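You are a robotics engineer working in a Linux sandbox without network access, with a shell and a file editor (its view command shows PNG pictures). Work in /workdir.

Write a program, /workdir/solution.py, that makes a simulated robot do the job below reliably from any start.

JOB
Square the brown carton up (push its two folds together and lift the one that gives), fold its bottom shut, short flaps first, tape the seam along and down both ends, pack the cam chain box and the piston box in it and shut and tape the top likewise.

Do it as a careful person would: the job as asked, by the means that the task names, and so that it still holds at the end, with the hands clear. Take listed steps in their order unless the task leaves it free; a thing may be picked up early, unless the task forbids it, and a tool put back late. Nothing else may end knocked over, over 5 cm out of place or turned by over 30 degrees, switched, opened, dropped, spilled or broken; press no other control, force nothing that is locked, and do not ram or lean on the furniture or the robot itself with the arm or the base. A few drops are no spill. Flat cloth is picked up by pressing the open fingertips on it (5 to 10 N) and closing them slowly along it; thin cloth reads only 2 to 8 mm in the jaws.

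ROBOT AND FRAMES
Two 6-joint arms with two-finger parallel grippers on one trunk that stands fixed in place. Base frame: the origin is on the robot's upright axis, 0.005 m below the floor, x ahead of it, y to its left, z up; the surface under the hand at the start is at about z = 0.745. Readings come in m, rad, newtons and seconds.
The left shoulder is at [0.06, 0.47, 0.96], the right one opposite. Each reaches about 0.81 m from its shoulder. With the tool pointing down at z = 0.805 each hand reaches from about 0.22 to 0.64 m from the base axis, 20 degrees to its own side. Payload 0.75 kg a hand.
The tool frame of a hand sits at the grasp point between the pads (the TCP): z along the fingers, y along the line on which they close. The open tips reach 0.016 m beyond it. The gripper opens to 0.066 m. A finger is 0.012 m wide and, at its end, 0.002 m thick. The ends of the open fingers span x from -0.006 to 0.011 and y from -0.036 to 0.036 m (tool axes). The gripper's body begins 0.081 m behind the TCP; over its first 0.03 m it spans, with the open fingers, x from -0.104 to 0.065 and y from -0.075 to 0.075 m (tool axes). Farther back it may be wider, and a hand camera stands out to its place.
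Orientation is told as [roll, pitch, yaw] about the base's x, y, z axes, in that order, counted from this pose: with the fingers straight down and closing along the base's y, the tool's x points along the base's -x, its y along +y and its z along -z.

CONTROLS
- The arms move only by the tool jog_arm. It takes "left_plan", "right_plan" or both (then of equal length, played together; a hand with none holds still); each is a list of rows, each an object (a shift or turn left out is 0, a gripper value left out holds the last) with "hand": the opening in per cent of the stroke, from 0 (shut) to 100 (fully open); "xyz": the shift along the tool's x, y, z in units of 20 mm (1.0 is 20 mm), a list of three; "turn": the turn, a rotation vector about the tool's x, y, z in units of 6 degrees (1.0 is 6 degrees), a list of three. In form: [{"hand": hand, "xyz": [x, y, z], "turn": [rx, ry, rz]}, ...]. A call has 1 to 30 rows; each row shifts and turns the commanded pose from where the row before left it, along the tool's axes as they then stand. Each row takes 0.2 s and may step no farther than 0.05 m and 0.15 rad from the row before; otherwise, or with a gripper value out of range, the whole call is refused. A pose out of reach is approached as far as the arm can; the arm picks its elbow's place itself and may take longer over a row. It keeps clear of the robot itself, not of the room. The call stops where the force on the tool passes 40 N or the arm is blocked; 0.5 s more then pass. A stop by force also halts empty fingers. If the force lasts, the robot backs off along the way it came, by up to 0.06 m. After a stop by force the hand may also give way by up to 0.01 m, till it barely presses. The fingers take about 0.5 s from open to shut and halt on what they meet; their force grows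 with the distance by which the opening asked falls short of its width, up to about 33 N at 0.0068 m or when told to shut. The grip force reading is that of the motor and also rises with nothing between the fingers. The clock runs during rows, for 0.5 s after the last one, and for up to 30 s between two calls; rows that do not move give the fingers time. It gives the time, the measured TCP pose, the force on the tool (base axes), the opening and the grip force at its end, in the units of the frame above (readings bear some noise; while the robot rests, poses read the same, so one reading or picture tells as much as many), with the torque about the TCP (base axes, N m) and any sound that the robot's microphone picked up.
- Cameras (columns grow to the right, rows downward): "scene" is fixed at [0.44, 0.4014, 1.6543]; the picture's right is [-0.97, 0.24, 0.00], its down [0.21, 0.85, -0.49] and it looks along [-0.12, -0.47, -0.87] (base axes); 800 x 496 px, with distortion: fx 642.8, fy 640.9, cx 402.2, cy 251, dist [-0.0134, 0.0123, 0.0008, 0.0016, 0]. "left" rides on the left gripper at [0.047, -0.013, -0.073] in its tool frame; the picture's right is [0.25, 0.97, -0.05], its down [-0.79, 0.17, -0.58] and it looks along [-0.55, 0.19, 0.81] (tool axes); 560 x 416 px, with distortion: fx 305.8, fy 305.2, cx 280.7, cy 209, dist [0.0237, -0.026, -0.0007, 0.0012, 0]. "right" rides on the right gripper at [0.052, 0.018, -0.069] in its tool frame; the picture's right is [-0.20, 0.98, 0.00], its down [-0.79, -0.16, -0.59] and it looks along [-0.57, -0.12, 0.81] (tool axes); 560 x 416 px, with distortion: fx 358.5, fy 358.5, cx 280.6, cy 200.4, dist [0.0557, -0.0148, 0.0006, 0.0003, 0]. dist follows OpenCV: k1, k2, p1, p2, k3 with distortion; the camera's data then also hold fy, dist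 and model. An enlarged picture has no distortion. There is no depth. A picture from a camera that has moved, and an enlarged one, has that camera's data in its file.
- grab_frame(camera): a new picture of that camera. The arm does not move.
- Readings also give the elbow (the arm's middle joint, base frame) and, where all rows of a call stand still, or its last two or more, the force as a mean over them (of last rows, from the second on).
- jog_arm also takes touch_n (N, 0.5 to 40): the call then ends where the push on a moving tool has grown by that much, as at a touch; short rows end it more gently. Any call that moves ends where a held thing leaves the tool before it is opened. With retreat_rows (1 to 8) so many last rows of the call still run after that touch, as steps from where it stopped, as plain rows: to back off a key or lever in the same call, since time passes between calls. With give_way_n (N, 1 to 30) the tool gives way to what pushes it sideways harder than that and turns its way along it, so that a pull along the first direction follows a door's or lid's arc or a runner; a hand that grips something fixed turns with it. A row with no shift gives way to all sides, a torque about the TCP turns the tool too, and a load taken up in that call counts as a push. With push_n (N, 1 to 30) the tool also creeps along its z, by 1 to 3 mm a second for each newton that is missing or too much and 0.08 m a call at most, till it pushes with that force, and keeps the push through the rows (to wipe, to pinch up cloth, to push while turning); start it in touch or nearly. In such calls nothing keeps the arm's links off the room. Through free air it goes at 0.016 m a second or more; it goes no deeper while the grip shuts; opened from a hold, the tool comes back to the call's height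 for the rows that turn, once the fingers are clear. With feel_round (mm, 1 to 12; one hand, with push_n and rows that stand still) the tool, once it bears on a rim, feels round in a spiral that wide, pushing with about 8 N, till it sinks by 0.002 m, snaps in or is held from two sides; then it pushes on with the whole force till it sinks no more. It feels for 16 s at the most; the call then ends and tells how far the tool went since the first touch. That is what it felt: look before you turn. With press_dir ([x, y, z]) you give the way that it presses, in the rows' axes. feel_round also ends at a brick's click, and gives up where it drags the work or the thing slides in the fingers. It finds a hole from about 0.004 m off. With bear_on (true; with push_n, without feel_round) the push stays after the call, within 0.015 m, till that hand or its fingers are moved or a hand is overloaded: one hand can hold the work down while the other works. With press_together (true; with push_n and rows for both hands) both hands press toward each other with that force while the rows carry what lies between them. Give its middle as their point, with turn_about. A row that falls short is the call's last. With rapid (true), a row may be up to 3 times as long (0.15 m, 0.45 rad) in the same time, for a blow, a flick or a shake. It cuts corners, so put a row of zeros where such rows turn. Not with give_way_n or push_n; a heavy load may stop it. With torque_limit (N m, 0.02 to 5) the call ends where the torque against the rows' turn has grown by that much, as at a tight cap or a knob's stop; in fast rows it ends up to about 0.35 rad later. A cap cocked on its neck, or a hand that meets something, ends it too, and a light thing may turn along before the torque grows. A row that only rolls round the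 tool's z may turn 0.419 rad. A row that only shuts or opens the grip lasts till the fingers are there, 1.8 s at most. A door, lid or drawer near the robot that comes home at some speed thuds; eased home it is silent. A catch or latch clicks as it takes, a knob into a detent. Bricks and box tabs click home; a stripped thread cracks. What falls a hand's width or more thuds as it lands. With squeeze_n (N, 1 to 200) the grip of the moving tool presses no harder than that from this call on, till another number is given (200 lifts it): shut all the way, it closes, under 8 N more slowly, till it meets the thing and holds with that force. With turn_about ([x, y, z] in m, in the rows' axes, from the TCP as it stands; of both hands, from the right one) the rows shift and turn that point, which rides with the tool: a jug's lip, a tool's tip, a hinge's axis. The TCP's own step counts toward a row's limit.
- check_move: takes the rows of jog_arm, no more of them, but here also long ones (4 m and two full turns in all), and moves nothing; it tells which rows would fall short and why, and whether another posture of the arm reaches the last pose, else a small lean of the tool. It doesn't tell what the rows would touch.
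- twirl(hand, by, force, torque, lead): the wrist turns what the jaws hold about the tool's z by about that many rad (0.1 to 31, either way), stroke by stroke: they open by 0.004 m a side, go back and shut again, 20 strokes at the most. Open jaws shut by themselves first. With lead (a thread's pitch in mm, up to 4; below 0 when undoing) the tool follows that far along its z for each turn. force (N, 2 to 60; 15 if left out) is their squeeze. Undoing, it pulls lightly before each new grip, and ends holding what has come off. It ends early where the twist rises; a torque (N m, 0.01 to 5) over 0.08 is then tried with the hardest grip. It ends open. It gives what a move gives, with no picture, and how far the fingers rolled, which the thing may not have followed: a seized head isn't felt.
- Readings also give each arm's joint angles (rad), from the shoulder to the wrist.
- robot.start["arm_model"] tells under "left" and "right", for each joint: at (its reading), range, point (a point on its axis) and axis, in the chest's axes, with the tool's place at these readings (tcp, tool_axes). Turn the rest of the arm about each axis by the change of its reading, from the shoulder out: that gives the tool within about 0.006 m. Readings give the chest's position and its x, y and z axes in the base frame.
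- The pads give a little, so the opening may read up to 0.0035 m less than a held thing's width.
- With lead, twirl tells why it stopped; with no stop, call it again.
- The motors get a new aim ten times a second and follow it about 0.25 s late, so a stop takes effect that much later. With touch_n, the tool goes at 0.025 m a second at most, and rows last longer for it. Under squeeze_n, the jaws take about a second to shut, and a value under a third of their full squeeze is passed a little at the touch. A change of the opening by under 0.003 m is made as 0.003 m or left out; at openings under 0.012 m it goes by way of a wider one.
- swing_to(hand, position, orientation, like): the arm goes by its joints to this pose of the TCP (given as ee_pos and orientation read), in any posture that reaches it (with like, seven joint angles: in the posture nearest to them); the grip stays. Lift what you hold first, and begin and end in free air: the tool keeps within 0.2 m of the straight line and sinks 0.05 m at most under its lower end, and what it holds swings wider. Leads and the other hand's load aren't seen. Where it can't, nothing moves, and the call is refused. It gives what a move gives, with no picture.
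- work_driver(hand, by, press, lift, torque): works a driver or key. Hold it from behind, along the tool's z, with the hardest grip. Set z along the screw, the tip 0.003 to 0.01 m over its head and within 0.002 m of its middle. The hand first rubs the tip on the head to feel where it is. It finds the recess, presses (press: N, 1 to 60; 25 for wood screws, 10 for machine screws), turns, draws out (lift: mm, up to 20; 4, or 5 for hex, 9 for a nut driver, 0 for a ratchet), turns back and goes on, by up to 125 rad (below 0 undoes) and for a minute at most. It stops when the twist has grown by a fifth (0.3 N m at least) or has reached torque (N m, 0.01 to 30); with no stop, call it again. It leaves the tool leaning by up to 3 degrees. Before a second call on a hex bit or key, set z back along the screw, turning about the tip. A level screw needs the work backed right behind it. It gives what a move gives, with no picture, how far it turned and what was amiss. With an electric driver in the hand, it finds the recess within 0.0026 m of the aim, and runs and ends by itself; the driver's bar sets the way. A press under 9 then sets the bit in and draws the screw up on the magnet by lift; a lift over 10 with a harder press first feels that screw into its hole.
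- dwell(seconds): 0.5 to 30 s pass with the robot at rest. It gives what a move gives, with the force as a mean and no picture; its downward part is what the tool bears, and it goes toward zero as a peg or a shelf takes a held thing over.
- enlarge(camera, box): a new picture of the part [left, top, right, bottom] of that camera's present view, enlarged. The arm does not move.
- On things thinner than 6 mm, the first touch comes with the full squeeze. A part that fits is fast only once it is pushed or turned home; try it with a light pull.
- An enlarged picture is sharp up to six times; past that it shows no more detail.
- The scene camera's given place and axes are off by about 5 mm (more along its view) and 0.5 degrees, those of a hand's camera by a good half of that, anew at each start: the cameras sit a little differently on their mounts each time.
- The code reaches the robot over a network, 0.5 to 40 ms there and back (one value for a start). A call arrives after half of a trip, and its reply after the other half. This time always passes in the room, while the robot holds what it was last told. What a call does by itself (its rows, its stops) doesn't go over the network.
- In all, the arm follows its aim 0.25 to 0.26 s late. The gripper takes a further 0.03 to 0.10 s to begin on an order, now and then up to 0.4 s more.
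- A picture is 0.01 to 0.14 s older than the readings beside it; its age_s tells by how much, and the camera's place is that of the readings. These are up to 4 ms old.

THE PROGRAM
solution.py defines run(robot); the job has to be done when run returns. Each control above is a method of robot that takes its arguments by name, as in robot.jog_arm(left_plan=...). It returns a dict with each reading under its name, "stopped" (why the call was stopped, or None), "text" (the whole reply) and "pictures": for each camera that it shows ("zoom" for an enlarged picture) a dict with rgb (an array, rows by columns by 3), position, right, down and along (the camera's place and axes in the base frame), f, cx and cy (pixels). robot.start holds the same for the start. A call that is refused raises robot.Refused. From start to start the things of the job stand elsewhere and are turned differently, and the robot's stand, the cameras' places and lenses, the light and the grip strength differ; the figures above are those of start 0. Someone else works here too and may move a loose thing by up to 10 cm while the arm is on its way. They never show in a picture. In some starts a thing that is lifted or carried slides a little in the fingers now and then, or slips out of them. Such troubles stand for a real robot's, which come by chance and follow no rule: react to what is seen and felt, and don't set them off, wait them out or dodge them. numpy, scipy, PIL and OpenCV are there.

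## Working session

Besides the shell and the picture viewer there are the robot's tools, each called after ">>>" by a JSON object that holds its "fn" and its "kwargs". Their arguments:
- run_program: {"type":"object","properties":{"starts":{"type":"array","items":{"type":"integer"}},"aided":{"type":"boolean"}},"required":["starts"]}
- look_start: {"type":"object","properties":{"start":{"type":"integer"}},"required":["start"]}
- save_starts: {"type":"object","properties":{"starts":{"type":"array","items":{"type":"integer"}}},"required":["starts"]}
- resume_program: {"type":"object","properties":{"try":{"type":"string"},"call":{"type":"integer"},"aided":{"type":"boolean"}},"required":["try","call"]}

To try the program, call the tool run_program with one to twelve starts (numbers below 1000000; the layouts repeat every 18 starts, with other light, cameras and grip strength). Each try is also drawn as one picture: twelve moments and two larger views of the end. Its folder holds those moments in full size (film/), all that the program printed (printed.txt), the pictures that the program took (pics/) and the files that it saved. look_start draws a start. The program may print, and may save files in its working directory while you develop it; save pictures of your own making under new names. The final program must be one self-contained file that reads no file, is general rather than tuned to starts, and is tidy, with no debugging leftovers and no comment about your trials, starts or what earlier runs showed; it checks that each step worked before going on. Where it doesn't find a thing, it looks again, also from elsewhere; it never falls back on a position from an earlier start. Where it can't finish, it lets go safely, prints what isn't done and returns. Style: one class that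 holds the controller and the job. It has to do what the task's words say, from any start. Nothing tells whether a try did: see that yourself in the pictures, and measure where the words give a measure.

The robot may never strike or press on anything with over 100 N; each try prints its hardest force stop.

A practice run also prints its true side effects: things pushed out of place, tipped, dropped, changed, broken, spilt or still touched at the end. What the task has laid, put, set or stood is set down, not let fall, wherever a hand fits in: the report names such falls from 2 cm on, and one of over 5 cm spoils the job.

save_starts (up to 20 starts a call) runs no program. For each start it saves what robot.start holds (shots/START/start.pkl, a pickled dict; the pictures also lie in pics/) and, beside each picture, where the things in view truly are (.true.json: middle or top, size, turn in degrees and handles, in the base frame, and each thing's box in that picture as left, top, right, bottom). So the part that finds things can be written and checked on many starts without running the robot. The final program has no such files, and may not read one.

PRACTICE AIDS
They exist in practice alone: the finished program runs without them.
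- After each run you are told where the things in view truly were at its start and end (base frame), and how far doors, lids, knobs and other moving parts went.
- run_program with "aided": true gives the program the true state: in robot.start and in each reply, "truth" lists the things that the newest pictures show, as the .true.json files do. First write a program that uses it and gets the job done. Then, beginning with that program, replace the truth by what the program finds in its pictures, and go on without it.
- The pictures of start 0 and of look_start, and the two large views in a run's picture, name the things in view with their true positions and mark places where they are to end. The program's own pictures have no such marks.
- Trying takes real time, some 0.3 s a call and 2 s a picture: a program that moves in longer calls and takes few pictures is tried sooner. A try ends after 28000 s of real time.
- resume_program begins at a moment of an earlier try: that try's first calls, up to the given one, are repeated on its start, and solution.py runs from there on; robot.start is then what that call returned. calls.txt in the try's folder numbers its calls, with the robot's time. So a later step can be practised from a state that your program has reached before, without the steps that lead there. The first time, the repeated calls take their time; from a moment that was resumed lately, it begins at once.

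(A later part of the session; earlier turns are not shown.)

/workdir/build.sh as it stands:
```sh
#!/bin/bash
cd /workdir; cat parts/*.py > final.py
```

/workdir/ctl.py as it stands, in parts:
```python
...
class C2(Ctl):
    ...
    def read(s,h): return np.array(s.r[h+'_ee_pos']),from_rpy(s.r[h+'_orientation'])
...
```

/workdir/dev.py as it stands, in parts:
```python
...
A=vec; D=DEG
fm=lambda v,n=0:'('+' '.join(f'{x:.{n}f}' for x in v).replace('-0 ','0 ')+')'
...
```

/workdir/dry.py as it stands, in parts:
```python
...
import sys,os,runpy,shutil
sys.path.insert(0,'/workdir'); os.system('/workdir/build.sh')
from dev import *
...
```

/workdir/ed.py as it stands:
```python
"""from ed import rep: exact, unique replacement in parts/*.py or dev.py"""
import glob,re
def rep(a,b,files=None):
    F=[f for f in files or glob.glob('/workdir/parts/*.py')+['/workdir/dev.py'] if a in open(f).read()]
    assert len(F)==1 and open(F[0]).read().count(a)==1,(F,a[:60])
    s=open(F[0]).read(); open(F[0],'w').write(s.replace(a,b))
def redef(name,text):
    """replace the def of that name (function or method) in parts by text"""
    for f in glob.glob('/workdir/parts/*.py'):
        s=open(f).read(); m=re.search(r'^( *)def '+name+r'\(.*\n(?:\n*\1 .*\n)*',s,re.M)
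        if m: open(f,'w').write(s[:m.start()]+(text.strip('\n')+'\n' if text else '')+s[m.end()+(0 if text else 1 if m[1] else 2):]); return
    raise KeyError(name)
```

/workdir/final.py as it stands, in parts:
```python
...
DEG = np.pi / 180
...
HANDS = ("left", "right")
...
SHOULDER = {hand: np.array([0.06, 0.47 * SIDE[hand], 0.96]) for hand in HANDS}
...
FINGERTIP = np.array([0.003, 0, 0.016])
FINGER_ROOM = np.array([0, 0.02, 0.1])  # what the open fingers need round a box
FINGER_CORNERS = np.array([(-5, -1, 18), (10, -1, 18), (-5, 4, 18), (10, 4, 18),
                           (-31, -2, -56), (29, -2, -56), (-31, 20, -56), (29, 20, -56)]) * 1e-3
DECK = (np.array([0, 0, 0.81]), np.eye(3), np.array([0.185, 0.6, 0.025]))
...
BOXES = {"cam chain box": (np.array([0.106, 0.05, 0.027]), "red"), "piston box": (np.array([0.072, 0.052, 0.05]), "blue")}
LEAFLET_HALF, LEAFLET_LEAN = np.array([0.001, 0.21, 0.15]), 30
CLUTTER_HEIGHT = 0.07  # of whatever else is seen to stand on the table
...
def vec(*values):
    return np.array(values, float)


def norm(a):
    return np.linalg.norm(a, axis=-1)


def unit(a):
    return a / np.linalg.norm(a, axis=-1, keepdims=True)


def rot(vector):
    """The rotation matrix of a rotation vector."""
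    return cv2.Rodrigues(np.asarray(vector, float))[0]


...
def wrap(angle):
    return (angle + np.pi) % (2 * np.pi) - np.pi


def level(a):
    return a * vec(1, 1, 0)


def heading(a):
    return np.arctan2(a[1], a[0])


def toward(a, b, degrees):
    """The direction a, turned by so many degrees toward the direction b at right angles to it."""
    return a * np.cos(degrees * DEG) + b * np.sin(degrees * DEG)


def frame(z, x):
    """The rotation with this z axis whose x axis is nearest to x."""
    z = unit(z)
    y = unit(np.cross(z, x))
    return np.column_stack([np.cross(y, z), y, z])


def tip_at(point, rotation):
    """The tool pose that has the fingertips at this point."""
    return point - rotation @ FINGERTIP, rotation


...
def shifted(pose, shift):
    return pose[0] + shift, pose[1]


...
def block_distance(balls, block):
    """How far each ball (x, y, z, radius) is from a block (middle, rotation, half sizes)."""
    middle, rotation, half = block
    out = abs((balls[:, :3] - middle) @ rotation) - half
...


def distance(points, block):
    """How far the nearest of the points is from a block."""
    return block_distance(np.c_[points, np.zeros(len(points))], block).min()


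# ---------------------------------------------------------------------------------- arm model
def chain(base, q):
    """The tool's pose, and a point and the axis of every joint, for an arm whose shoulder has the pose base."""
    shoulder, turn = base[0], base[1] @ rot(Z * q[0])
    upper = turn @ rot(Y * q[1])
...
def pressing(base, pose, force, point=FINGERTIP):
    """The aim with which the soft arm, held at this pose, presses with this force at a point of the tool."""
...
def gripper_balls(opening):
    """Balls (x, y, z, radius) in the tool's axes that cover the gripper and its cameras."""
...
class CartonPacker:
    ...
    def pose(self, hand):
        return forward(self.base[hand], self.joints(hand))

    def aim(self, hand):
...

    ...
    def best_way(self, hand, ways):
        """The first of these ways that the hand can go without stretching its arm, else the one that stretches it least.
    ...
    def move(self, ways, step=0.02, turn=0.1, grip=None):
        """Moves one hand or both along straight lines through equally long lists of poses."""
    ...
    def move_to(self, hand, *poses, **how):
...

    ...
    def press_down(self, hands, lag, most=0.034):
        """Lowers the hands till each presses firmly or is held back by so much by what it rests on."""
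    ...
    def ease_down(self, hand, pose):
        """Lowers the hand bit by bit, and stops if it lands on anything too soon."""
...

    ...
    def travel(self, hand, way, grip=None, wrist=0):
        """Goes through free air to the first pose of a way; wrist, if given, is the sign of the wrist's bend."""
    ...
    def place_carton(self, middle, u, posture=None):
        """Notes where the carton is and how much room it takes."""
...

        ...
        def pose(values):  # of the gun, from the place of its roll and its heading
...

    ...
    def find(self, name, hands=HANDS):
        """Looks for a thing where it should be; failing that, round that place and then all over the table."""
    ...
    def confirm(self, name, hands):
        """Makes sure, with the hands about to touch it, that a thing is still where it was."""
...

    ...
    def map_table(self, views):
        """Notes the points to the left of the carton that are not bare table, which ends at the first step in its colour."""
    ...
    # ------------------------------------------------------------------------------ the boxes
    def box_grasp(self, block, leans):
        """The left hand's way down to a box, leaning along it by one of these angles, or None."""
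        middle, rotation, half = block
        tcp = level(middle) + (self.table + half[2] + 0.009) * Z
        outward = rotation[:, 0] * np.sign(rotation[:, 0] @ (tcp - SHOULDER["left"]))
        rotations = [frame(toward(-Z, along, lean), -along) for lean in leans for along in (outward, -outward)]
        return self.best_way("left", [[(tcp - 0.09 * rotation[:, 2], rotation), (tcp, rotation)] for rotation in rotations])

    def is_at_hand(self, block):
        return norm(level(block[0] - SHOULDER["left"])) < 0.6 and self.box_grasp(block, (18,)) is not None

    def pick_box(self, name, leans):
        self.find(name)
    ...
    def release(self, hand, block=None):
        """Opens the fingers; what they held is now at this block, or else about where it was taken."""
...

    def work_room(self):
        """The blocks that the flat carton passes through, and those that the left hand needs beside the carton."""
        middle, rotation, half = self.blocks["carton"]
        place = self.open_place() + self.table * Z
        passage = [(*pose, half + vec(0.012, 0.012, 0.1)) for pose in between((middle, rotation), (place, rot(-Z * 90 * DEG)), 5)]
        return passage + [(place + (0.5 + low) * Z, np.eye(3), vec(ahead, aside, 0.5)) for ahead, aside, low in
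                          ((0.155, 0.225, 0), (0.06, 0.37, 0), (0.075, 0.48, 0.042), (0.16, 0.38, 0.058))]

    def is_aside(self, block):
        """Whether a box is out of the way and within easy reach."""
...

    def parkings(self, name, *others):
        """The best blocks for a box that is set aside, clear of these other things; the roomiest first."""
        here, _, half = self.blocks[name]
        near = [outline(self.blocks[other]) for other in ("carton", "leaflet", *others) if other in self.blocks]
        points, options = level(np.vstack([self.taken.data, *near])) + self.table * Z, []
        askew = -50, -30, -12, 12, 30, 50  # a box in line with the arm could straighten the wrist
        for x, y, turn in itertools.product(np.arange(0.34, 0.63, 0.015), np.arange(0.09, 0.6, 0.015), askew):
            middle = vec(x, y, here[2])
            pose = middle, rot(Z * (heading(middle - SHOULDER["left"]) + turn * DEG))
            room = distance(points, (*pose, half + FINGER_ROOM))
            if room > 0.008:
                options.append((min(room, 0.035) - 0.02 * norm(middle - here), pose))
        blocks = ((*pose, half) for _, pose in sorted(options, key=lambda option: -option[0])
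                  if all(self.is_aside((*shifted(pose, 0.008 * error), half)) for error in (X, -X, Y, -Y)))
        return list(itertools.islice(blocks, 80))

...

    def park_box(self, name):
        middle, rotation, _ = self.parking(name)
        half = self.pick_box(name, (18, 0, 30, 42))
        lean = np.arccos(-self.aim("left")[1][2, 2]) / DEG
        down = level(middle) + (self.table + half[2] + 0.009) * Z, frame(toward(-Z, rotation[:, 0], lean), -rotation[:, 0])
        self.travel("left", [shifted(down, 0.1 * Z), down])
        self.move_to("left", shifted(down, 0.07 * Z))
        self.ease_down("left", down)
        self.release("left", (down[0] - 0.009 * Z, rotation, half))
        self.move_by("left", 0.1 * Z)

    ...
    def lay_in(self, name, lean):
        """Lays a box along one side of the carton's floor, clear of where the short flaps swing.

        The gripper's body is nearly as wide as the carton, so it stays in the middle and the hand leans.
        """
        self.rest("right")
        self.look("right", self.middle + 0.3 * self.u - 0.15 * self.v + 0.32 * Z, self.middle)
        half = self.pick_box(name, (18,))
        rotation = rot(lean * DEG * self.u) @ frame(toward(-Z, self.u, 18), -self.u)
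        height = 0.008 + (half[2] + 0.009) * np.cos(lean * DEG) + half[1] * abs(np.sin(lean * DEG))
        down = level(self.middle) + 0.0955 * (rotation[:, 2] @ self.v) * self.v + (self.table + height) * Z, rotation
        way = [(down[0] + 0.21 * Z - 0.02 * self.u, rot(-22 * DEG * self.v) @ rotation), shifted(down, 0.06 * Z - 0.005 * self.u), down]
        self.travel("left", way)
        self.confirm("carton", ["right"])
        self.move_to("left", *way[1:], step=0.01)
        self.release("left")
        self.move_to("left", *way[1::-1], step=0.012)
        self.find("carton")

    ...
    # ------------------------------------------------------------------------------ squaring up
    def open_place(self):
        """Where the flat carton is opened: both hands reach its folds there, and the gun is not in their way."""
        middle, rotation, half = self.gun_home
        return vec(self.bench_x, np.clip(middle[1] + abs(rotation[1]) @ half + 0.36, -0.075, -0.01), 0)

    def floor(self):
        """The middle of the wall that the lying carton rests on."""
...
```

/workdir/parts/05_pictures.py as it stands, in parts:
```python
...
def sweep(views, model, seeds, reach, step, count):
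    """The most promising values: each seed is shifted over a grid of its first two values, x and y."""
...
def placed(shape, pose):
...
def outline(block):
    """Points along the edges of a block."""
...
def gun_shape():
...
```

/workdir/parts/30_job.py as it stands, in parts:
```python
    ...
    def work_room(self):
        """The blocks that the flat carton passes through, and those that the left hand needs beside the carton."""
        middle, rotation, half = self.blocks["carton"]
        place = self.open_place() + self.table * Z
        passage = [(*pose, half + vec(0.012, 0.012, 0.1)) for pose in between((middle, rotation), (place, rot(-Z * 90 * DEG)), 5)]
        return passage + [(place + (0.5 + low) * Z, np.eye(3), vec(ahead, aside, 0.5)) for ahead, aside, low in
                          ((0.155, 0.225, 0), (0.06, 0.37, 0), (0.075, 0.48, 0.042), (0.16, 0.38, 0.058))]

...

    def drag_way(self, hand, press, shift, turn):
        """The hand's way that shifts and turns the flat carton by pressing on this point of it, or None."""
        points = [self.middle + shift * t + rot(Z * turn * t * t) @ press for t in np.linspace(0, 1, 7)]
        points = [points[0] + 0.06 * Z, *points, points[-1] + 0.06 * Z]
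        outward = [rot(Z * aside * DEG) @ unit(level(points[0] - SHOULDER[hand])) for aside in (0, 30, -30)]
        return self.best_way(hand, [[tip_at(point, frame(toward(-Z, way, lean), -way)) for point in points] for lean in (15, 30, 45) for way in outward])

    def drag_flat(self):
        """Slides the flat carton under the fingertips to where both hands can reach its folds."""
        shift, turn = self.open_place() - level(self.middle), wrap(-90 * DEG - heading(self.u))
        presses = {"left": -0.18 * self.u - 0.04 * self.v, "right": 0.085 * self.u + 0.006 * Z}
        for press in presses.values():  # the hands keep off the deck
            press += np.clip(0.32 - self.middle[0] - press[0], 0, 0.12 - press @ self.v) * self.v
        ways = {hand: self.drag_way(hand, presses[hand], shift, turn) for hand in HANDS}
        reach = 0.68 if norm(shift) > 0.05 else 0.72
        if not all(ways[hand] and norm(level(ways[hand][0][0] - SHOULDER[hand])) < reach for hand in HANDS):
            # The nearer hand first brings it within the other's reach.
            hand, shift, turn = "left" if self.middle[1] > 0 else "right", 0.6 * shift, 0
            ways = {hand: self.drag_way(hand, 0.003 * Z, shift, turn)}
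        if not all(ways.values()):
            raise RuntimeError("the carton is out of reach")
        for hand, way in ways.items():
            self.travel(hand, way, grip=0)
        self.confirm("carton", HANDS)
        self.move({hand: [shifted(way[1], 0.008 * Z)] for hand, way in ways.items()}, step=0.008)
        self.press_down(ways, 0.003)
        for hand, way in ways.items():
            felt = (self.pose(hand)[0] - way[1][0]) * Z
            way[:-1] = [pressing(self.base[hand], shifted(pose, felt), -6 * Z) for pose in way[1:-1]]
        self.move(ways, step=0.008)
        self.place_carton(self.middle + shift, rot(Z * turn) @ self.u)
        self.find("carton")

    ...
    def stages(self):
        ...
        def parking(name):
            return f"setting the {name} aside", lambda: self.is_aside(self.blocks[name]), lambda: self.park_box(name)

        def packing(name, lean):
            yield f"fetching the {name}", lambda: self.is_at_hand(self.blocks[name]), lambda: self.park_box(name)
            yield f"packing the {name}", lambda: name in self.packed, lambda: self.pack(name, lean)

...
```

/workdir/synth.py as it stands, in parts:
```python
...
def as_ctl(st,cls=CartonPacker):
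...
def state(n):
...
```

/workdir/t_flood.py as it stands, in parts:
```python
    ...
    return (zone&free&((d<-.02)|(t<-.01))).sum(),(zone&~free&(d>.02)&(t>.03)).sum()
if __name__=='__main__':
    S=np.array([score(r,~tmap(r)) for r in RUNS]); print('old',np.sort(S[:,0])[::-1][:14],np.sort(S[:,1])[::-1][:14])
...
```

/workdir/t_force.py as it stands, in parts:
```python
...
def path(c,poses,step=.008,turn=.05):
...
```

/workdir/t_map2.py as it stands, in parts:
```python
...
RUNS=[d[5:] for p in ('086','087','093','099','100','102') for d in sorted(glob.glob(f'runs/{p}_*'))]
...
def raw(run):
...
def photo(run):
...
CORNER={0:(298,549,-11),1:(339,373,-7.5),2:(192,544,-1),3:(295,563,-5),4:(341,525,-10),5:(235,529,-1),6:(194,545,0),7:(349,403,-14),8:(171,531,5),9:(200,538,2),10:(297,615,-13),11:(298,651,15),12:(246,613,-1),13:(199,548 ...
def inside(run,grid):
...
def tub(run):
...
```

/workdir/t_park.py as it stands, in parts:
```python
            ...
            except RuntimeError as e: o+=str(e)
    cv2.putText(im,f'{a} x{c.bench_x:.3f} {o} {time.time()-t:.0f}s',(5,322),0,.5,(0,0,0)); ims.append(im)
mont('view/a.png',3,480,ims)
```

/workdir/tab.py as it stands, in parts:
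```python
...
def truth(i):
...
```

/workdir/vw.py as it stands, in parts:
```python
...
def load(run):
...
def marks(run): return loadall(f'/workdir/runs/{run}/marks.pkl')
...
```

```bash
cd /workdir && cat > /tmp/q.py <<'E'
import sys; sys.path.insert(0,'/workdir')
from t_flood import *
seen=set()
for r in sorted(RUNS,key=lambda r:int(r[9:])%18):
    L=int(r[9:])%18
    if L in seen: continue
    seen.add(L); st=pickle.load(open(f'runs/{r}/marks.pkl','rb')); B=st['blocks']; x,y,a=CORNER[L]; o=''
    for k in BOXES:
        m,R,_=B[k]; d=level(m-SHOULDER['left']); o+=f" {k[0]}{fm(m[:2]*1e3)} r{norm(d)*1e3:.0f} a{wrap(2*(heading(R[:,0])-heading(d)))/2/D:.0f}"
    g=B['gun']; p=-A(x,y,0)@rot(Z*a*D)
    print(L,'robot',fm([*p[:2],-a]),'%.0f'%(p[1]-400*np.sin(a*D)),o,'gun',fm([*g[0][:2]*1e3,heading(g[1][:,0])/D]),'%.0f'%((g[0][1]+abs(g[1][1])@g[2]+.36)*1e3),'carton',fm(st['middle'][:2]*1e3),'x%.0f'%(st['bench_x']*1e3))
E
python3 /tmp/q.py; grep -n "def find\b" -A42 parts/20_vision.py; grep -n "def views_of" -A22 parts/20_vision.py; grep -n "def outline" -A8 parts/*.py
```

```text
0 robot (-188 -596 11) -519  c(350 144) r436 a-46 p(488 135) r543 a-56 gun (384 -513 24) -33 carton (348 -221) x340
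1 robot (-287 -414 8) -362  c(378 103) r485 a-40 p(537 19) r657 a14 gun (452 -692 27) -206 carton (451 -326) x395
2 robot (-182 -547 1) -540  c(328 175) r398 a-47 p(458 179) r493 a-88 gun (460 -525 9) -79 carton (296 -245) x375
3 robot (-245 -587 5) -552  c(367 185) r419 a-31 p(573 231) r566 a89 gun (447 -506 15) -46 carton (447 -184) x395
4 robot (-245 -576 10) -507  c(387 217) r414 a-18 p(523 166) r554 a-69 gun (450 -561 1) -136 carton (361 -231) x385
5 robot (-226 -533 1) -526  c(324 142) r421 a57 p(477 144) r530 a-69 gun (495 -521 -9) -75 carton (425 -187) x395
6 robot (-194 -545 0) -545  c(278 212) r338 a-41 p(379 215) r409 a-28 gun (465 -506 9) -60 carton (431 -157) x395
7 robot (-241 -475 14) -379  c(371 -27) r586 a8 p(475 -23) r645 a34 gun (321 -704 -14) -246 carton (381 -318) x395
8 robot (-217 -514 -5) -549  c(358 217) r391 a-26 p(456 168) r498 a-19 gun (483 -486 30) 6 carton (428 -178) x395
9 robot (-219 -531 -2) -545  c(354 142) r441 a20 p(435 217) r452 a-35 gun (582 -468 12) -15 carton (453 -196) x395
10 robot (-151 -666 13) -576  c(377 271) r374 a20 p(535 184) r554 a-80 gun (379 -474 -24) 5 carton (308 -201) x340
11 robot (-456 -552 -15) -655  c(256 298) r261 a-88 p(370 280) r364 a-21 gun (604 -370 13) 86 carton (391 -95) x395
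12 robot (-235 -617 1) -610  c(376 217) r405 a74 p(527 222) r529 a-21 gun (498 -473 -0) -50 carton (437 -167) x395
13 robot (-213 -543 -2) -553  c(325 140) r423 a57 p(438 171) r482 a31 gun (540 -470 21) 4 carton (413 -168) x395
14 robot (-223 -575 4) -547  c(372 198) r414 a-60 p(480 224) r486 a-3 gun (441 -502 -14) -45 carton (396 -225) x395
15 robot (-274 -665 12) -578  c(439 222) r453 a46 p(564 157) r593 a3 gun (495 -492 9) -45 carton (433 -196) x395
16 robot (-207 -614 9) -551  c(348 134) r443 a-26 p(483 243) r480 a52 gun (473 -502 -23) -24 carton (431 -220) x395
17 robot (-281 -574 13) -484  c(486 72) r583 a-49 p(596 91) r656 a-25 gun (403 -571 6) -132 carton (442 -223) x395
162:    def find(self, name, hands=HANDS):
163-        """Looks for a thing where it should be; failing that, round that place and then all over the table."""
164-        for again in (False, True, True):
165-            views = self.views_of(name)
166-            if len(views) > 1 and self.note(name, views):
167-                return views
168-            for hand in hands * again:
169-                self.rest(hand)
170-            for hand in hands * again:
171-                views += self.overview(hand)
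172-                self.rest(hand)
173-            self.note(name, views, wide=True)
174-        raise RuntimeError(f"the {name} is not to be seen")
175-
176-    def shape_of(self, name):
177-        if name == "carton":
178-            return self.carton_model(self.carton_values())
179-        return placed(gun_shape() if name == "gun" else box_shape(self.blocks[name][2]), self.blocks[name])
180-
181-    def has_moved(self, name, views):
182-        shape = self.among_others(name, self.shape_of(name))
183-
184-        def model(shift):
185-            return placed(shape, (vec(*shift, 0), np.eye(3)))
186-
187-        here = agreement(views, model(refine(views, model, np.zeros(2), (0.001, 0.001))))
188-        shift, fit = self.match(name, views, model, [np.zeros(2)], (0.003, 0.003), 0.11, 0.005)
189-        return here < 0.6 * FOUND and exposure(views, shape) > 200 or norm(shift) > 0.008 and fit > max(here + 0.1, FOUND)
190-
191-    def confirm(self, name, hands):
192-        """Makes sure, with the hands about to touch it, that a thing is still where it was."""
193-        if self.has_moved(name, [self.snap(camera) for camera in (*hands, "scene")]):
194-            raise RuntimeError(f"the {name} is no longer where it was")
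195-
196-    def note_grip(self, views):
197-        """Notes how the views show the gun to lie in the jaws, and gives how well that fits."""
198-        tool, grip = self.pose("right"), composed(self.gun_in_hand, (GUN_GRIP, np.eye(3)))
199-
200-        def in_hand(change):
201-            return composed(nudged(grip, change), (-GUN_GRIP, np.eye(3)))
202-
203-        def shape(change):
204-            return self.among_others("gun", placed(gun_shape(), composed(tool, in_hand(change))))
151:    def views_of(self, name):
152-        """Views of the place where a thing should be."""
153-        middle, axes, half = self.blocks[name]
154-        if name == "carton":
155-            eyes = [(hand, middle - 0.25 * SIDE[hand] * self.u - 0.07 * self.v + 0.32 * Z) for hand in HANDS]
156-        else:
157-            hand = "right" if name == "gun" else "left"
158-            above = middle + 0.08 * unit(level(SHOULDER[hand] - middle)) + (0.22 + 0.7 * half[0]) * Z
159-            eyes = [(hand, above + 0.1 * np.sign(axes[:, 1] @ (SHOULDER[hand] - middle)) * axes[:, 1]), (hand, above)]
160-        return [view for hand, eye in eyes for view in self.look(hand, eye, middle)] + [self.snap("scene")]
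161-
162-    def find(self, name, hands=HANDS):
163-        """Looks for a thing where it should be; failing that, round that place and then all over the table."""
164-        for again in (False, True, True):
165-            views = self.views_of(name)
166-            if len(views) > 1 and self.note(name, views):
167-                return views
168-            for hand in hands * again:
169-                self.rest(hand)
170-            for hand in hands * again:
171-                views += self.overview(hand)
172-                self.rest(hand)
173-            self.note(name, views, wide=True)
parts/05_pictures.py:240:def outline(block):
parts/05_pictures.py-241-    """Points along the edges of a block."""
parts/05_pictures.py-242-    return block[0] + CUBE[:, 0] * block[2] @ block[1].T
parts/05_pictures.py-243-
parts/05_pictures.py-244-
parts/05_pictures.py-245-@functools.cache
parts/05_pictures.py-246-def gun_shape():
parts/05_pictures.py-247-    span = line(vec(0.093, 0.016, 0), vec(0.128, -0.051, 0), 12)
parts/05_pictures.py-248-    band = np.vstack([span - TAPE_HALF * Z, span + TAPE_HALF * Z]), [(vec(0.107, -0.011, 0), rot(-Z * 62.5 * DEG), vec(0.051, 0.0005, TAPE_HALF))]
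```

```bash
cd /workdir && ls /tmp/sweep.pkl || PROG=/workdir/sweepmon.py python3 dry.py 100_start111; cat > t_sweep.py <<'E'
import sys; sys.path.insert(0,'/workdir')
from dev import *
REC=pickle.load(open('/tmp/sweep.pkl','rb'))
def show(sel,rel,hand='left',ys=np.arange(.17,.44,.02)):
    B=np.vstack([b-A(x,oy*rel,z,0) for t,st,h,b,x,oy,z in REC if h==hand and t in sel]); xs=np.arange(-.16,.19,.02)
    print('    ',*[f'{x*100:3.0f}' for x in xs])
    for y in ys:
        o=[]
        for x in xs:
            d=np.hypot(np.maximum(abs(B[:,0]-x)-.01,0),np.maximum(abs(B[:,1]-y)-.01,0)); m=d<B[:,3]; h=(B[m,2]-np.sqrt(B[m,3]**2-d[m]**2)).min(initial=1)
            o.append(f'{h*1e3:3.0f}' if h<.08 else '  .')
        print(f'{y*100:4.0f}',*o)
show(('open_folds','set_creases'),1); show(('quarter_turn','shift_carton','fold_short_flaps','fold_long_flaps','tape_seam'),0,ys=np.arange(.13,.44,.02)); show(('open_folds',),1,'right',-np.arange(.21,.41,.02))
E
python3 t_sweep.py; sed -n 228,262p parts/05_pictures.py; grep -n "^CUBE" -A3 parts/05_pictures.py; grep -n "^def placed" -A8 parts/05_pictures.py
```

```text
/tmp/sweep.pkl
     -16 -14 -12 -10  -8  -6  -4  -2  -0   2   4   6   8  10  12  14  16  18
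  17   .   .   .   .   .   .   .   .   .   .   .   .   .   .   .   .   .   .
  19   .   .   .   .   .   .   .   .   7   .   .   .   .   .   .   .   .   .
  21   .   .   .   .   .   .   .  20   6  12   .   .   .   .   .   .   .   .
  23   .   .   .   .   .  68  68  19   3   9  53   .   .   .   .   .   .   .
  25   .   .   .   .   .  48  47  16   7  10  40   .   .   .   .   .   .   .
  27   .   .   .   .   .  44  44  24  23  23  37   .  69  68  71   .   .   .
  29   .   .   .   .   .  41  41  34  34  34  37  79  67  66  69   .   .   .
  31   .   .   .   .   .  42  41  27  27  27  61  76  64  64  66   .   .   .
  33   .   .   .   .   .   .   .  27  26  26  62  77  64  64  66   .   .   .
  35   .   .   .   .   .   .   .  24  23  23  75   .  74  73  78   .   .   .
  37   .   .   .   .   .   .   .  28  27  27   .   .   .   .   .   .   .   .
  39   .   .   .   .   .   .   .   .   .   .   .   .   .   .   .   .   .   .
  41   .   .   .   .   .   .   .   .   .   .   .   .   .   .   .   .   .   .
  43   .   .   .   .   .   .   .   .   .   .   .   .   .   .   .   .   .   .
     -16 -14 -12 -10  -8  -6  -4  -2  -0   2   4   6   8  10  12  14  16  18
  13   .   .   .   .   .   .  55  55  55  55  77  74   .   .  79   .   .   .
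  15   .   .   .   .   .   .  50  51  51  50  53  72   .   .   .   .   .   .
  17   .   .   .   .   .  45  44  45  45  44  44  66  70   .   .   .   .   .
  19   .   .   .   .   .  44  36  36  31  31  31  63  64   .   .   .   .   .
  21   .  71  71  77  79  26  21  22  22  21  22  38  64  70  70  76   .   .
  23  77  66  66  67  72  24  18  18  19  18  19  38  72  66  66  69   .   .
  25  77  66  65  65  72  27  18  18  18  18  19  57  72  66  66  69   .   .
  27   .  66  66  65  73  31  20  18  18  25  28  67  78  67  66  70   .   .
  29   .  73  67  67  75  69  36  29  28  63  65  76   .   .   .   .   .   .
  31   .   .   .   .  74  61  59  61  64  59  59  65   .   .   .   .   .   .
  33   .   .   .   .  72  58  57  57  61  57  57  62   .   .   .   .   .   .
  35   .   .   .   .  72  58  56  56  60  57  57  62   .   .   .   .   .   .
  37   .   .   .   .  72  58  57  56  60  58  58  63   .   .   .   .   .   .
  39   .   .   .   .   .  65  59  58  62  70  70  79   .   .   .   .   .   .
  41   .   .   .   .   .   .  73  73  78   .   .   .   .   .   .   .   .   .
  43   .   .   .   .   .   .   .   .   .   .   .   .   .   .   .   .   .   .
     -16 -14 -12 -10  -8  -6  -4  -2  -0   2   4   6   8  10  12  14  16  18
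 -21   .   .   .   .   .   .   .  32  19  25  73   .   .   .   .   .   .   .
 -23   .   .   .   .   .  68  68  31  10  16  56   .   .   .   .   .   .   .
 -25   .   .   .   .   .  58  58  23  15  17  53   .   .   .   .   .   .   .
 -27   .   .   .   .   .  57  57  31  31  31  44   .   .  80   .   .   .   .
 -29   .   .   .   .   .  49  48  41  42  41  44   .  77  76  80   .   .   .
 -31   .   .   .   .   .  49  49  40  39  39  69   .  72  71  74   .   .   .
 -33   .   .   .   .   .   .   .  35  34  34  69   .  72  71  74   .   .   .
 -35   .   .   .   .   .   .   .  31  31  31   .   .   .   .   .   .   .   .
 -37   .   .   .   .   .   .   .  35  34  34   .   .   .   .   .   .   .   .
 -39   .   .   .   .   .   .   .   .   .   .   .   .   .   .   .   .   .   .
    strokes = []
    for axis, a, b in itertools.product(range(3), (-1, 1), (-1, 1)):
        along, first, second = np.roll(np.diag([1, a, b]), axis, 1)
        ends = [middle + (half - rounding) * (end + first + second) for end in (-along, along)]
        outward = [toward(first, second, angle) for angle in (11, 34, 56, 79)] if rounding else [np.zeros(3)]
        strokes += [line(*ends, 10, normal=out / np.sin(11.5 * DEG)) + rounding * out for out in outward]
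    return np.vstack(strokes), [(middle, np.eye(3), half - 0.4 * rounding)]


CUBE = box_shape(np.ones(3))[0]


def outline(block):
    """Points along the edges of a block."""
    return block[0] + CUBE[:, 0] * block[2] @ block[1].T


@functools.cache
def gun_shape():
    span = line(vec(0.093, 0.016, 0), vec(0.128, -0.051, 0), 12)
    band = np.vstack([span - TAPE_HALF * Z, span + TAPE_HALF * Z]), [(vec(0.107, -0.011, 0), rot(-Z * 62.5 * DEG), vec(0.051, 0.0005, TAPE_HALF))]
    corners = [vec(x, y, -0.027) for x, y in ((-0.01, 0.024), (-0.04, 0.023), (-0.04, -0.031), (0.096, -0.044), (0.135, -0.055))]
    plate = np.vstack([line(a, b, 9) for a, b in itertools.pairwise(corners)]), [(vec(0.035, -0.005, -0.028), np.eye(3), vec(0.074, 0.026, 0.001))]
    return joined(box_shape(HANDLE_HALF, HANDLE, 0.006), cylinder_shape(ROLL, ROLL_RADIUS, TAPE_HALF), band, plate,
                  cylinder_shape(ROLLER, ROLLER_RADIUS, 0.025), (circle(ROLL + TAPE_HALF * Z, HUB_RADIUS), []))


def carton_shape(corner, folds):
    """The carton with its ends along z, this angle between its walls and each end's four flaps folded by these angles."""
    across = SHORT_WALL / 2 * toward(X, Y, corner)
    corners = [a * LONG_WALL / 2 * X + b * across for a, b in ((-1, -1), (1, -1), (1, 1), (-1, 1))]
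    strokes, plates = [], []
    for a, b, hinge, pair in zip(corners, corners[1:] + corners[:1], HINGES * 2, np.transpose(folds)):
        along, half = unit(b - a), norm(b - a) / 2
        out = vec(along[1], -along[0], 0)
237:CUBE = box_shape(np.ones(3))[0]
238-
239-
240-def outline(block):
222:def placed(shape, pose):
223-    strokes, blocks = shape
224-    return pose[0] + strokes @ pose[1].T, [(*composed(pose, block), block[2]) for block in blocks]
225-
226-
227-def box_shape(half, middle=np.zeros(3), rounding=0):
228-    strokes = []
229-    for axis, a, b in itertools.product(range(3), (-1, 1), (-1, 1)):
230-        along, first, second = np.roll(np.diag([1, a, b]), axis, 1)
```

```bash
cd /workdir && cp -r parts bak/parts_103a && cat > /tmp/e1.py <<'E'
import sys; sys.path.insert(0,'/workdir')
from ed import *
redef('box_grasp','''
    def box_grasp(self, block, leans):
        """The left hand's way down to a box, clear of the deck and leaning along the box by one of these angles, or None."""
        middle, rotation, half = block
        tcp, balls = level(middle) + (self.table + half[2] + 0.009) * Z, gripper_balls(0.066)
        outward = rotation[:, 0] * np.sign(rotation[:, 0] @ (tcp - SHOULDER["left"]))
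        rotations = [frame(toward(-Z, along, lean), -along) for lean in leans for along in (outward, -outward)]
        return self.best_way("left", [[(tcp - 0.09 * rotation[:, 2], rotation), (tcp, rotation)] for rotation in rotations
                                      if block_distance(np.c_[tcp + balls[:, :3] @ rotation.T, balls[:, 3]], DECK).min() > 0.012])
''')
redef('is_at_hand','''
    def is_at_hand(self, block):
        return norm(level(block[0] - SHOULDER["left"])) < 0.6 and self.box_grasp(block, BOX_LEANS[:1]) is not None
''')
redef('parkings','''
    def parkings(self, name):
        """Blocks where a box is out of the way, each after how good it is: best of all where it lies, else roomy and near."""
        here, _, half = self.blocks[name]
        points = level(np.vstack([self.taken.data, outline(self.blocks.get("leaflet", DECK))])) + self.table * Z
        options, work_room = [(1, self.blocks[name])] * self.is_aside(self.blocks[name]), self.work_room()
        for middle in map(np.array, itertools.product(np.arange(0.28, 0.63, 0.01), np.arange(0.09, 0.6, 0.01), here[2:])):
            if self.taken.query(level(middle))[0] > 0.035 and 0.26 < norm(level(middle - SHOULDER["left"])) < 0.592:
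                for turn in (-70, -50, -30, -12, 12, 30, 50, 70, 90):  # a box in line with the arm could straighten the wrist
                    block = middle, rot(Z * (heading(middle - SHOULDER["left"]) + turn * DEG)), half
                    room = min(3 * distance(outline(block), needed) for needed in work_room)
                    if room > 0 and (room := min(room, distance(points, with_fingers(block)), 0.035)) > 0:
                        options.append((room * (1 - 0.6 * norm(middle - here) - abs(turn) / 900), block))
        options.sort(key=lambda option: -option[0])
        return options[:150] + options[150::len(options) // 150 + 1]
''')
redef('parking','''
    def parking(self):
        """Picks the best pair of places for the boxes. Gives one that can go to its own now, that block, and the hand's leans."""
        names = [name for name in reversed(BOXES) if name in self.blocks]
        options = {name: self.parkings(name) for name in names}
        near = {name: np.vstack([outline(self.blocks[other]) for other in ("carton", *names) if other != name]) for name in names}

        @functools.cache
        def leans(name, k):
            block = options[name][k][1]
            handy = all(self.is_at_hand((*shifted(block, 0.008 * error), block[2])) for error in (X, -X, Y, -Y))
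            return [lean for lean in BOX_LEANS if handy and self.box_grasp(block, [lean]) and self.box_grasp(self.blocks[name], [lean])]

        choices = itertools.product(*([(name, k) for k in range(len(options[name]))] for name in names))
        for choice in sorted(choices, key=lambda choice: sum(1 / options[name][k][0] for name, k in choice)):
            blocks = [options[name][k][1] for name, k in choice]
            moves = [(name, k, block) for (name, k), block in zip(choice, blocks) if block is not self.blocks[name]]
            apart = all(distance(outline(a), with_fingers(b)) > 0.012 for a, b in itertools.permutations(blocks, 2))
            if apart and all(leans(name, k) for name, k, _ in moves):
                for name, k, block in moves:
                    if distance(near[name], with_fingers(block)) > 0.008:
                        return name, block, leans(name, k)
        raise RuntimeError("there is no room for the boxes")
''')
redef('park_box','''
    def park_box(self):
        name, block, leans = self.parking()
        half = self.pick_box(name, leans)
        block = level(block[0]) + (self.table + half[2]) * Z, block[1], half
        way = self.box_grasp(block, [np.arccos(min(-self.aim("left")[1][2, 2], 1)) / DEG])
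        if way is None:
            raise RuntimeError(f"the place for the {name} is out of reach")
        self.travel("left", way)
        self.ease_down("left", way[1])
        self.release("left", block)
        self.move_to("left", way[0])
''')
rep('''def distance(points, block):
    """How far the nearest of the points is from a block."""
    return block_distance(np.c_[points, np.zeros(len(points))], block).min()
''','''def distance(points, block):
    """How far the nearest of the points is from a block."""
    return block_distance(np.c_[points, np.zeros(len(points))], block).min()


def with_fingers(block):
    """A box's block with the room that the open fingers need round it."""
    return *block[:2], block[2] + vec(0, 0.02, 0.1)
''')
rep('FINGER_ROOM = np.array([0, 0.02, 0.1])  # what the open fingers need round a box\n','')
rep('LEAFLET_HALF, LEAFLET_LEAN =','BOX_LEANS = 18, 0, 30, 42  # degrees by which the hand may lean along a box that it holds; it packs with the first\nLEAFLET_HALF, LEAFLET_LEAN =')
rep('half = self.pick_box(name, (18,))','half = self.pick_box(name, BOX_LEANS[:1])')
redef('open_place','''
    def open_place(self):
        """Where the flat carton is opened: both hands reach its folds there, and the gun is not in their way."""
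        x, y, _ = placed(gun_shape(), self.gun_home)[0][:, 0].T
        return vec(self.bench_x, max(-0.075, *(y + np.interp(abs(x - self.bench_x), (0.05, 0.09, 0.14, 0.17), (0.395, 0.36, 0.36, 0)))), 0)
''')
E
python3 /tmp/e1.py; grep -n "FINGER_ROOM" parts/*; grep -n "^def line" -A8 parts/05_pictures.py; grep -n "^def cylinder_shape" -A10 parts/05_pictures.py; sed -n 100,150p parts/20_vision.py
```

```text
123:def linearised(views, model, values, spread):
124-    """For each view: the pixels of the strokes that show, how they move with each value, and what sighted tells of them."""
125-    shape = model(values)
126-    middles = np.array([shape[0][:, 0]] + [(model(values + step) if step.any() else shape)[0][:, 0] for step in np.diag(0.1 * spread)])
127-    for view in views:
128-        shown, way, weight, slack = sighted(view, shape)
129-        pixels = project(view, middles[:, shown])[0]
130-        yield view, pixels[0], (pixels[1:] - pixels[0]) / 0.1, way, weight * lookup(view.clear, pixels[0]), slack
131-
--
201:def line(a, b, count, weight=1, normal=np.zeros(3)):
202-    """Strokes from a to b; a weight below 1 shortens each."""
203-    return np.linspace(a, b, 2 * count + 1)[1::2, None] + np.array([np.zeros(3), (b - a) * weight / count / 2, normal])
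204-
205-
206-def circle(centre, radius):
207-    points = [centre + radius * toward(X, Y, angle) for angle in range(0, 361, 10)]
208-    return np.vstack([line(a, b, 1) for a, b in itertools.pairwise(points)])
209-
215:def cylinder_shape(centre, radius, half):
216-    ends, outward = (centre - half * Z, centre + half * Z), [toward(X, Y, angle) for angle in range(0, 360, 10)]
217-    sides = [line(*ends, 8, normal=out / np.sin(5 * DEG)) + radius * out for out in outward]
218-    blocks = [(centre, rot(Z * angle * DEG), vec(0.96 * radius, 0.26 * radius, half)) for angle in range(0, 180, 30)]
219-    return np.vstack(sides + [circle(end, radius) for end in ends]), blocks
220-
221-
222-def placed(shape, pose):
223-    strokes, blocks = shape
224-    return pose[0] + strokes @ pose[1].T, [(*composed(pose, block), block[2]) for block in blocks]
225-
        if fit > FOUND:
            self.blocks[name] = block(values)
        return fit

    def note_leaflet(self, views, points):
        """Finds the face of the leaflet that stands behind the carton, starting from the points seen on it."""
        high = points[(points[:, 2] > self.table + 0.1) & (abs(points[:, 1]) < 0.6)]

        def pose(values):
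            rotation = rot(Z * values[2]) @ rot(Y * LEAFLET_LEAN * DEG)
            return vec(*values[:2], self.table + 0.005 + LEAFLET_HALF[2] * rotation[2, 2]), rotation

        seeds = [vec(*np.median(high, 0)[:2], yaw * DEG) for yaw in range(-48, 49, 6)]
        values, fit = self.match("leaflet", views, lambda values: placed(box_shape(LEAFLET_HALF), pose(values)), seeds,
                                 (0.008, 0.008, 0.04), 0.09, 0.015)
        if fit > FOUND:
            self.blocks["leaflet"] = *composed(pose(values), (0.019 * X, np.eye(3))), LEAFLET_HALF + 0.019 * X
            del self.blocks["background"]

    def level_table(self, views):
        """Measures the table's height and slope from the flat carton, and tilts the base frame till it is level."""
        pose, shape = self.carton_pose(self.middle, heading(self.u), self.corner), carton_shape(self.corner, self.folds)
        change = np.zeros(6)
        for spread in (0.01, 0.003):
            change = refine(views, lambda change: placed(shape, nudged(pose, change)), change, np.repeat((spread, 2 * spread), 3))
        middle, rotation = nudged(pose, change)
        tilt = rot(np.cross(rotation[:, 1], Z))
        levelling = middle - tilt @ middle, tilt
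        self.base = {hand: composed(levelling, self.base[hand]) for hand in HANDS}
        self.mount["scene"] = composed(levelling, self.mount["scene"])
        for view in views:
            view.eye, view.axes = composed(levelling, (view.eye, view.axes))
        self.table += middle[2] - pose[0][2]
        self.place_carton(middle, unit(level(rotation[:, 0])))

    def align_scene(self, view):
        """Corrects the scene camera's pose so that it shows the things where the hands' cameras do."""
        shape = joined(*map(self.shape_of, ("carton", "gun", *BOXES)), (CUBE[:0], [DECK]))
        if "leaflet" in self.blocks:
            shape = joined(shape, placed(box_shape(LEAFLET_HALF, -0.019 * X), self.blocks["leaflet"]))
        shape, middle = placed(shape, (-self.middle, np.eye(3))), (self.middle, np.eye(3))
        change = refine([view], lambda change: placed(shape, nudged(middle, change)), np.zeros(6), np.repeat((0.005, 0.008), 3))
        seen, turn = nudged(middle, change)
        self.mount["scene"] = composed((self.middle - turn.T @ seen, turn.T), self.mount["scene"])

    def note(self, name, views, wide=False):
        """Notes where the views show a thing, and tells whether they do."""
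        if name == "carton":
            return self.note_carton(views, wide) > FOUND
        return (self.note_gun(views, wide) if name == "gun" else self.note_box(name, views, wide)) > FOUND
```

```bash
cd /workdir && cat > /tmp/e2.py <<'E'
import sys; sys.path.insert(0,'/workdir')
from ed import *
redef('parkings','''
    def parkings(self, name):
        """Blocks where a box is out of the way, each after its cost: none where it lies, little where it is roomy and near."""
        here, _, half = self.blocks[name]
        points = level(np.vstack([self.taken.data, outline(self.blocks.get("leaflet", DECK))])) + self.table * Z
        options, work_room = [(0, self.blocks[name])] if self.is_aside(self.blocks[name]) else [], self.work_room()
        askew = -70, -50, -30, -12, 12, 30, 50, 70, 90  # a box in line with the arm could straighten the wrist
        for middle in map(np.array, itertools.product(np.arange(0.28, 0.65, 0.01), np.arange(0.09, 0.6, 0.01), here[2:])):
            outward = level(middle - SHOULDER["left"])
            for turn in askew * int(self.taken.query(level(middle))[0] > 0.035):
                block = middle, rot(Z * (heading(outward) + turn * DEG)), half
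                reach = min(norm(outward) - 0.25, min(0.592, 0.55 + 0.06 * np.cos(turn * DEG)) - norm(outward))
                room = 3 * min(reach, *(distance(outline(block), needed) for needed in work_room))
                if room > 0 and (room := min(room, distance(points, with_fingers(block)), 0.035)) > 0:
                    options.append(((1 + 0.6 * norm(middle - here) + abs(turn) / 900) / room, block))
        options.sort(key=lambda option: option[0])
        return options[:150] + options[150::len(options) // 200 + 1]
''')
redef('parking','''
    def parking(self):
        """Picks the best pair of places for the boxes. Gives a box whose place is free, that block, and the leans that serve."""
        names = [name for name in reversed(BOXES) if name in self.blocks]
        options = {name: self.parkings(name) for name in names}
        others = {name: np.vstack([outline(self.blocks[other]) for other in ("carton", *names) if other != name]) for name in names}
        picks = {name: [lean for lean in BOX_LEANS if self.box_grasp(self.blocks[name], [lean])] for name in names}

        @functools.cache
        def leans(name, k):
            block = options[name][k][1]
            handy = all(self.is_at_hand((*shifted(block, 0.008 * error), block[2])) for error in (X, -X, Y, -Y))
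            return [lean for lean in picks[name] or BOX_LEANS if handy and self.box_grasp(block, [lean])]

        names.sort(key=lambda name: not picks[name])
        choices = itertools.product(*([(name, k, *option) for k, option in enumerate(options[name])] for name in names))
        for choice in sorted(choices, key=lambda choice: sum(place[2] for place in choice)):
            moves = [(name, k, block) for name, k, cost, block in choice if cost]
            apart = all(distance(outline(a[3]), with_fingers(b[3])) > 0.012 for a, b in itertools.permutations(choice, 2))
            for name, k, block in moves * apart:
                if distance(others[name], with_fingers(block)) > 0.008 and all(leans(*move[:2]) for move in moves):
                    return name, block, leans(name, k)
        raise RuntimeError("there is no room for the boxes")
''')
redef('park_box','''
    def park_box(self, name, block, leans):
        half = self.pick_box(name, leans)
        block = level(block[0]) + (self.table + half[2]) * Z, block[1], half
        way = self.box_grasp(block, [np.arccos(min(-self.aim("left")[1][2, 2], 1)) / DEG])
        if way is None:
            raise RuntimeError(f"the place for the {name} is out of reach")
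        way.insert(1, shifted(way[1], 0.06 * Z))
        self.travel("left", way)
        self.move_to("left", way[1])
        self.ease_down("left", way[2])
        self.release("left", block)
        self.move_to("left", *way[1::-1])

    def pull_box(self, name):
        """Slides a box that is too far off to be grasped toward the left shoulder."""
        middle, rotation, half = self.blocks[name]
        inward = level(SHOULDER["left"] - middle)
        near = [outline(self.blocks[other]) for other in ("carton", *BOXES) if other in self.blocks and other != name]
        points = level(np.vstack([self.taken.data, *near])) + self.table * Z
        shifts = [rot(Z * aside) @ unit(inward) * max(norm(inward) - 0.555, 0.03) / np.cos(aside) for aside in (0, 0.3, -0.3, 0.6, -0.6)]
        shift = max(shifts, key=lambda shift: min(distance(points, with_fingers((middle + shift, rotation, half))), 0.02))
        self.drag(name, {"left": self.drag_way("left", middle, half[2] * Z - 0.01 * unit(shift), shift)})
        self.blocks[name] = middle + shift, rotation, half
        self.find(name)

    def make_room(self):
        """Moves one of the boxes toward where it is out of the way and within easy reach."""
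        name, block, leans = self.parking()
        if self.box_grasp(self.blocks[name], leans):
            self.park_box(name, block, leans)
        else:
            self.pull_box(name)
''')
redef('drag_way','''
    def drag_way(self, hand, middle, press, shift, turn=0):
        """The hand's way that shifts and turns a thing by pressing on it so far from its middle, or None."""
        points = [middle + shift * t + rot(Z * turn * t * t) @ press for t in np.linspace(0, 1, 7)]
        points = [points[0] + 0.06 * Z, *points, points[-1] + 0.06 * Z]
        outward = [rot(Z * aside * DEG) @ unit(level(points[0] - SHOULDER[hand])) for aside in (0, 30, -30)]
        return self.best_way(hand, [[tip_at(point, frame(toward(-Z, way, lean), -way)) for point in points] for lean in (15, 30, 45) for way in outward])

    def drag(self, name, ways):
        """Presses the fingertips on a thing and slides it along the hands' ways."""
        if not all(ways.values()):
            raise RuntimeError(f"the {name} is out of reach")
        for hand, way in ways.items():
            self.travel(hand, way, grip=0)
        self.confirm(name, HANDS)
        self.move({hand: [shifted(way[1], 0.008 * Z)] for hand, way in ways.items()}, step=0.008)
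        self.press_down(ways, 0.003)
        for hand, way in ways.items():
            felt = (self.pose(hand)[0] - way[1][0]) * Z
            way[:-1] = [pressing(self.base[hand], shifted(pose, felt), -6 * Z) for pose in way[1:-1]]
        self.move(ways, step=0.008)
''')
s=open('/workdir/parts/30_job.py').read()
a=s.index('''        if not all(ways.values()):
            raise RuntimeError("the carton is out of reach")'''); b=s.index('        self.place_carton(self.middle + shift, rot(Z * turn) @ self.u)')
s=s[:a]+'        self.drag("carton", ways)\n'+s[b:]
open('/workdir/parts/30_job.py','w').write(s)
rep('self.drag_way(hand, presses[hand], shift, turn)','self.drag_way(hand, self.middle, presses[hand], shift, turn)')
rep('self.drag_way(hand, 0.003 * Z, shift, turn)','self.drag_way(hand, self.middle, 0.003 * Z, shift)')
rep('lambda: self.is_aside(self.blocks[name]), lambda: self.park_box(name)','lambda: self.is_aside(self.blocks[name]), self.make_room')
rep('lambda: self.is_at_hand(self.blocks[name]), lambda: self.park_box(name)','lambda: self.is_at_hand(self.blocks[name]), self.make_room')
rep('(0.06, 0.37, 0), (0.075, 0.48, 0.042)','(0.065, 0.375, 0), (0.078, 0.48, 0.042)')
E
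python3 /tmp/e2.py; cat > t_synpark.py <<'E'
import os; os.system('/workdir/build.sh')
from synth import *
def moves(c,edge,tub):
    o=''; t=time.time()
    for _ in range(5):
        if all(c.is_aside(c.blocks[k]) for k in BOXES): break
        try: k,b,L=c.parking()
        except RuntimeError as e: o+=' NOROOM'; break
        if not c.box_grasp(c.blocks[k],L):
            W=[]; c.drag=lambda n,w:W.append(w['left']); c.find=lambda n:0; c.pull_box(k); o+=' PULL'+'!'*(not W[0])+'%.0f'%(1e3*distance(outline(c.blocks[k]),c.blocks[next(n for n in BOXES if n!=k)])); continue
        c.blocks[k]=b; o+=f' {k[0]}'+fm([*b[0][:2]*1e3,wrap(2*(heading(b[1][:,0])-heading(b[0]-SHOULDER['left'])))/2/D])+f"e{edge(outline(b))*1e3:.0f}t{distance(outline(b),tub)*1e3:.0f}w{min(distance(outline(b),r) for r in c.work_room())*1e3:.0f}"
    return fm(c.open_place()[:2]*1e3)+o+f' {time.time()-t:.0f}s'
if __name__=='__main__':
  for n in range(*map(int,sys.argv[1:])):
    c=as_ctl(state(n)); O,R=c.truth['table']
    print(n,fm([*O[:2]*1e3,heading(R[:,0])/D]),moves(c,lambda P:(((P-O)@R)[:,:2]*(1,-1)).min(),c.truth['tub']),flush=True)
E
cat > t_map3.py <<'E'
"""new map_table on recorded surveys: errors and parking moves. args: half, start numbers"""
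from t_flood import *
from t_synpark import moves
for r in [r for r in sorted(RUNS,key=lambda r:int(r[9:])%18) if r[9:] in sys.argv[2:] or len(sys.argv)<3][int(sys.argv[1])::2]:
    V,st=top(r); c=ctl(st); c.map_table(V)
    print(int(r[9:])%18,r[9:],moves(c,lambda P:inside(r,P).min(),tub(r)),flush=True)
E
./build.sh; export OMP_NUM_THREADS=1; L="108 54 109 73 110 111 112 113 114 115 133 43 134 152 117 118 119 102 121 104 105 70 107 71"; (python3 t_map3.py 0 $L > /tmp/p0 2>&1 & sleep 2; python3 t_map3.py 1 $L > /tmp/p1 2>&1; wait; cat /tmp/p0 /tmp/p1 | sort -n | cut -c1-150)
```

```text
0 108 (340 -48) p(540 150 -50)e278t89w14 c(360 370 12)e40t127w13 10s
0 54 (340 -47) p(470 370 12)e112t34w13 c(460 250 -50)e173t50w16 10s
1 109 (395 -75) p(540 190 12)e124t23w7 c(530 280 12)e40t31w14 5s
1 73 (395 -75) p(540 190 12)e124t23w6 c(530 280 12)e40t31w14 5s
2 110 (375 -75) p(380 450 12)e61t42w15 c(330 350 12)e85t70w15 9s
3 111 (395 -52) c(380 370 12)e49t117w15 6s
4 112 (385 -75) p(520 360 12)e100t29w20 c(410 350 12)e44t120w15 10s
5 113 (395 -75) p(410 460 -90)e30t69w19 c(530 200 12)e244t77w13 10s
6 114 (395 -72) p(330 450 12)e65t44w15 4s
7 115 (395 -75) p(510 320 -70)e0t70w9 c(500 210 -70)e96t59w3 5s
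7 133 (395 -75) p(520 190 30)e132t23w8 c(530 290 12)e36t23w14 5s
7 43 (395 -75) p(520 200 30)e123t25w7 c(520 290 30)e25t29w5 5s
8 134 (395 -46) p(530 220 12)e288t97w9 c(330 380 12)e89t67w15 9s
8 152 (395 -46) p(530 220 12)e288t98w9 c(290 250 -50)e62t147w12 9s
9 117 (395 -75) p(390 450 12)e66t41w15 c(530 200 12)e260t91w12 10s
10 118 (340 -36) c(400 380 12)e97t64w15 6s
11 119 (395 -33) p(600 370 -12)e174t92w14 5s
12 102 (395 -51) c(380 370 12)e83t76w15 7s
13 121 (395 -53) p(400 470 -12)e51t43w12 c(530 220 12)e264t87w12 11s
14 104 (395 -66) p(440 460 -12)e54t50w13 c(530 210 12)e233t95w12 11s
15 105 (395 -64) p(530 360 12)e126t59w20 c(530 220 12)e142t96w13 11s
16 70 (395 -62) p(480 460 -12)e57t60w18 c(530 210 12)e229t80w13 11s
17 107 (395 -75) p(570 340 12)e82t38w13 c(530 200 12)e136t46w12 9s
17 71 (395 -75) p(570 340 -12)e81t37w15 c(530 200 12)e136t46w12 9s
```

```bash
cd /workdir && cat > /tmp/q.py <<'E'
import sys; sys.path.insert(0,'/workdir')
from t_flood import *
ims=[]
for r in [r for r in RUNS if r[9:] in ('115','133','109')]:
    V,st=top(r); c=ctl(st); c.map_table(V); grid=raw(r)[0]; free=c.taken.query(level(grid))[0]>.001
    im=cv2.resize(photo(r),None,fx=6,fy=6); px=lambda P:np.c_[P[:,1]*600+3,(P[:,0]-.15)*600+3].astype(int)
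    for p in px(c.taken.data): im[p[1]-1:p[1]+1,p[0]-1:p[0]+1]=(0,0,255)
    for b in c.work_room()[-5:]: cv2.polylines(im,[cv2.convexHull(px(outline(b)))],True,(0,255,255))
    ims.append(im[::-1,300::-1])
cv2.imwrite('/tmp/m.png',np.hstack(ims))
E
python3 /tmp/q.py
```

```text
(no output)
```

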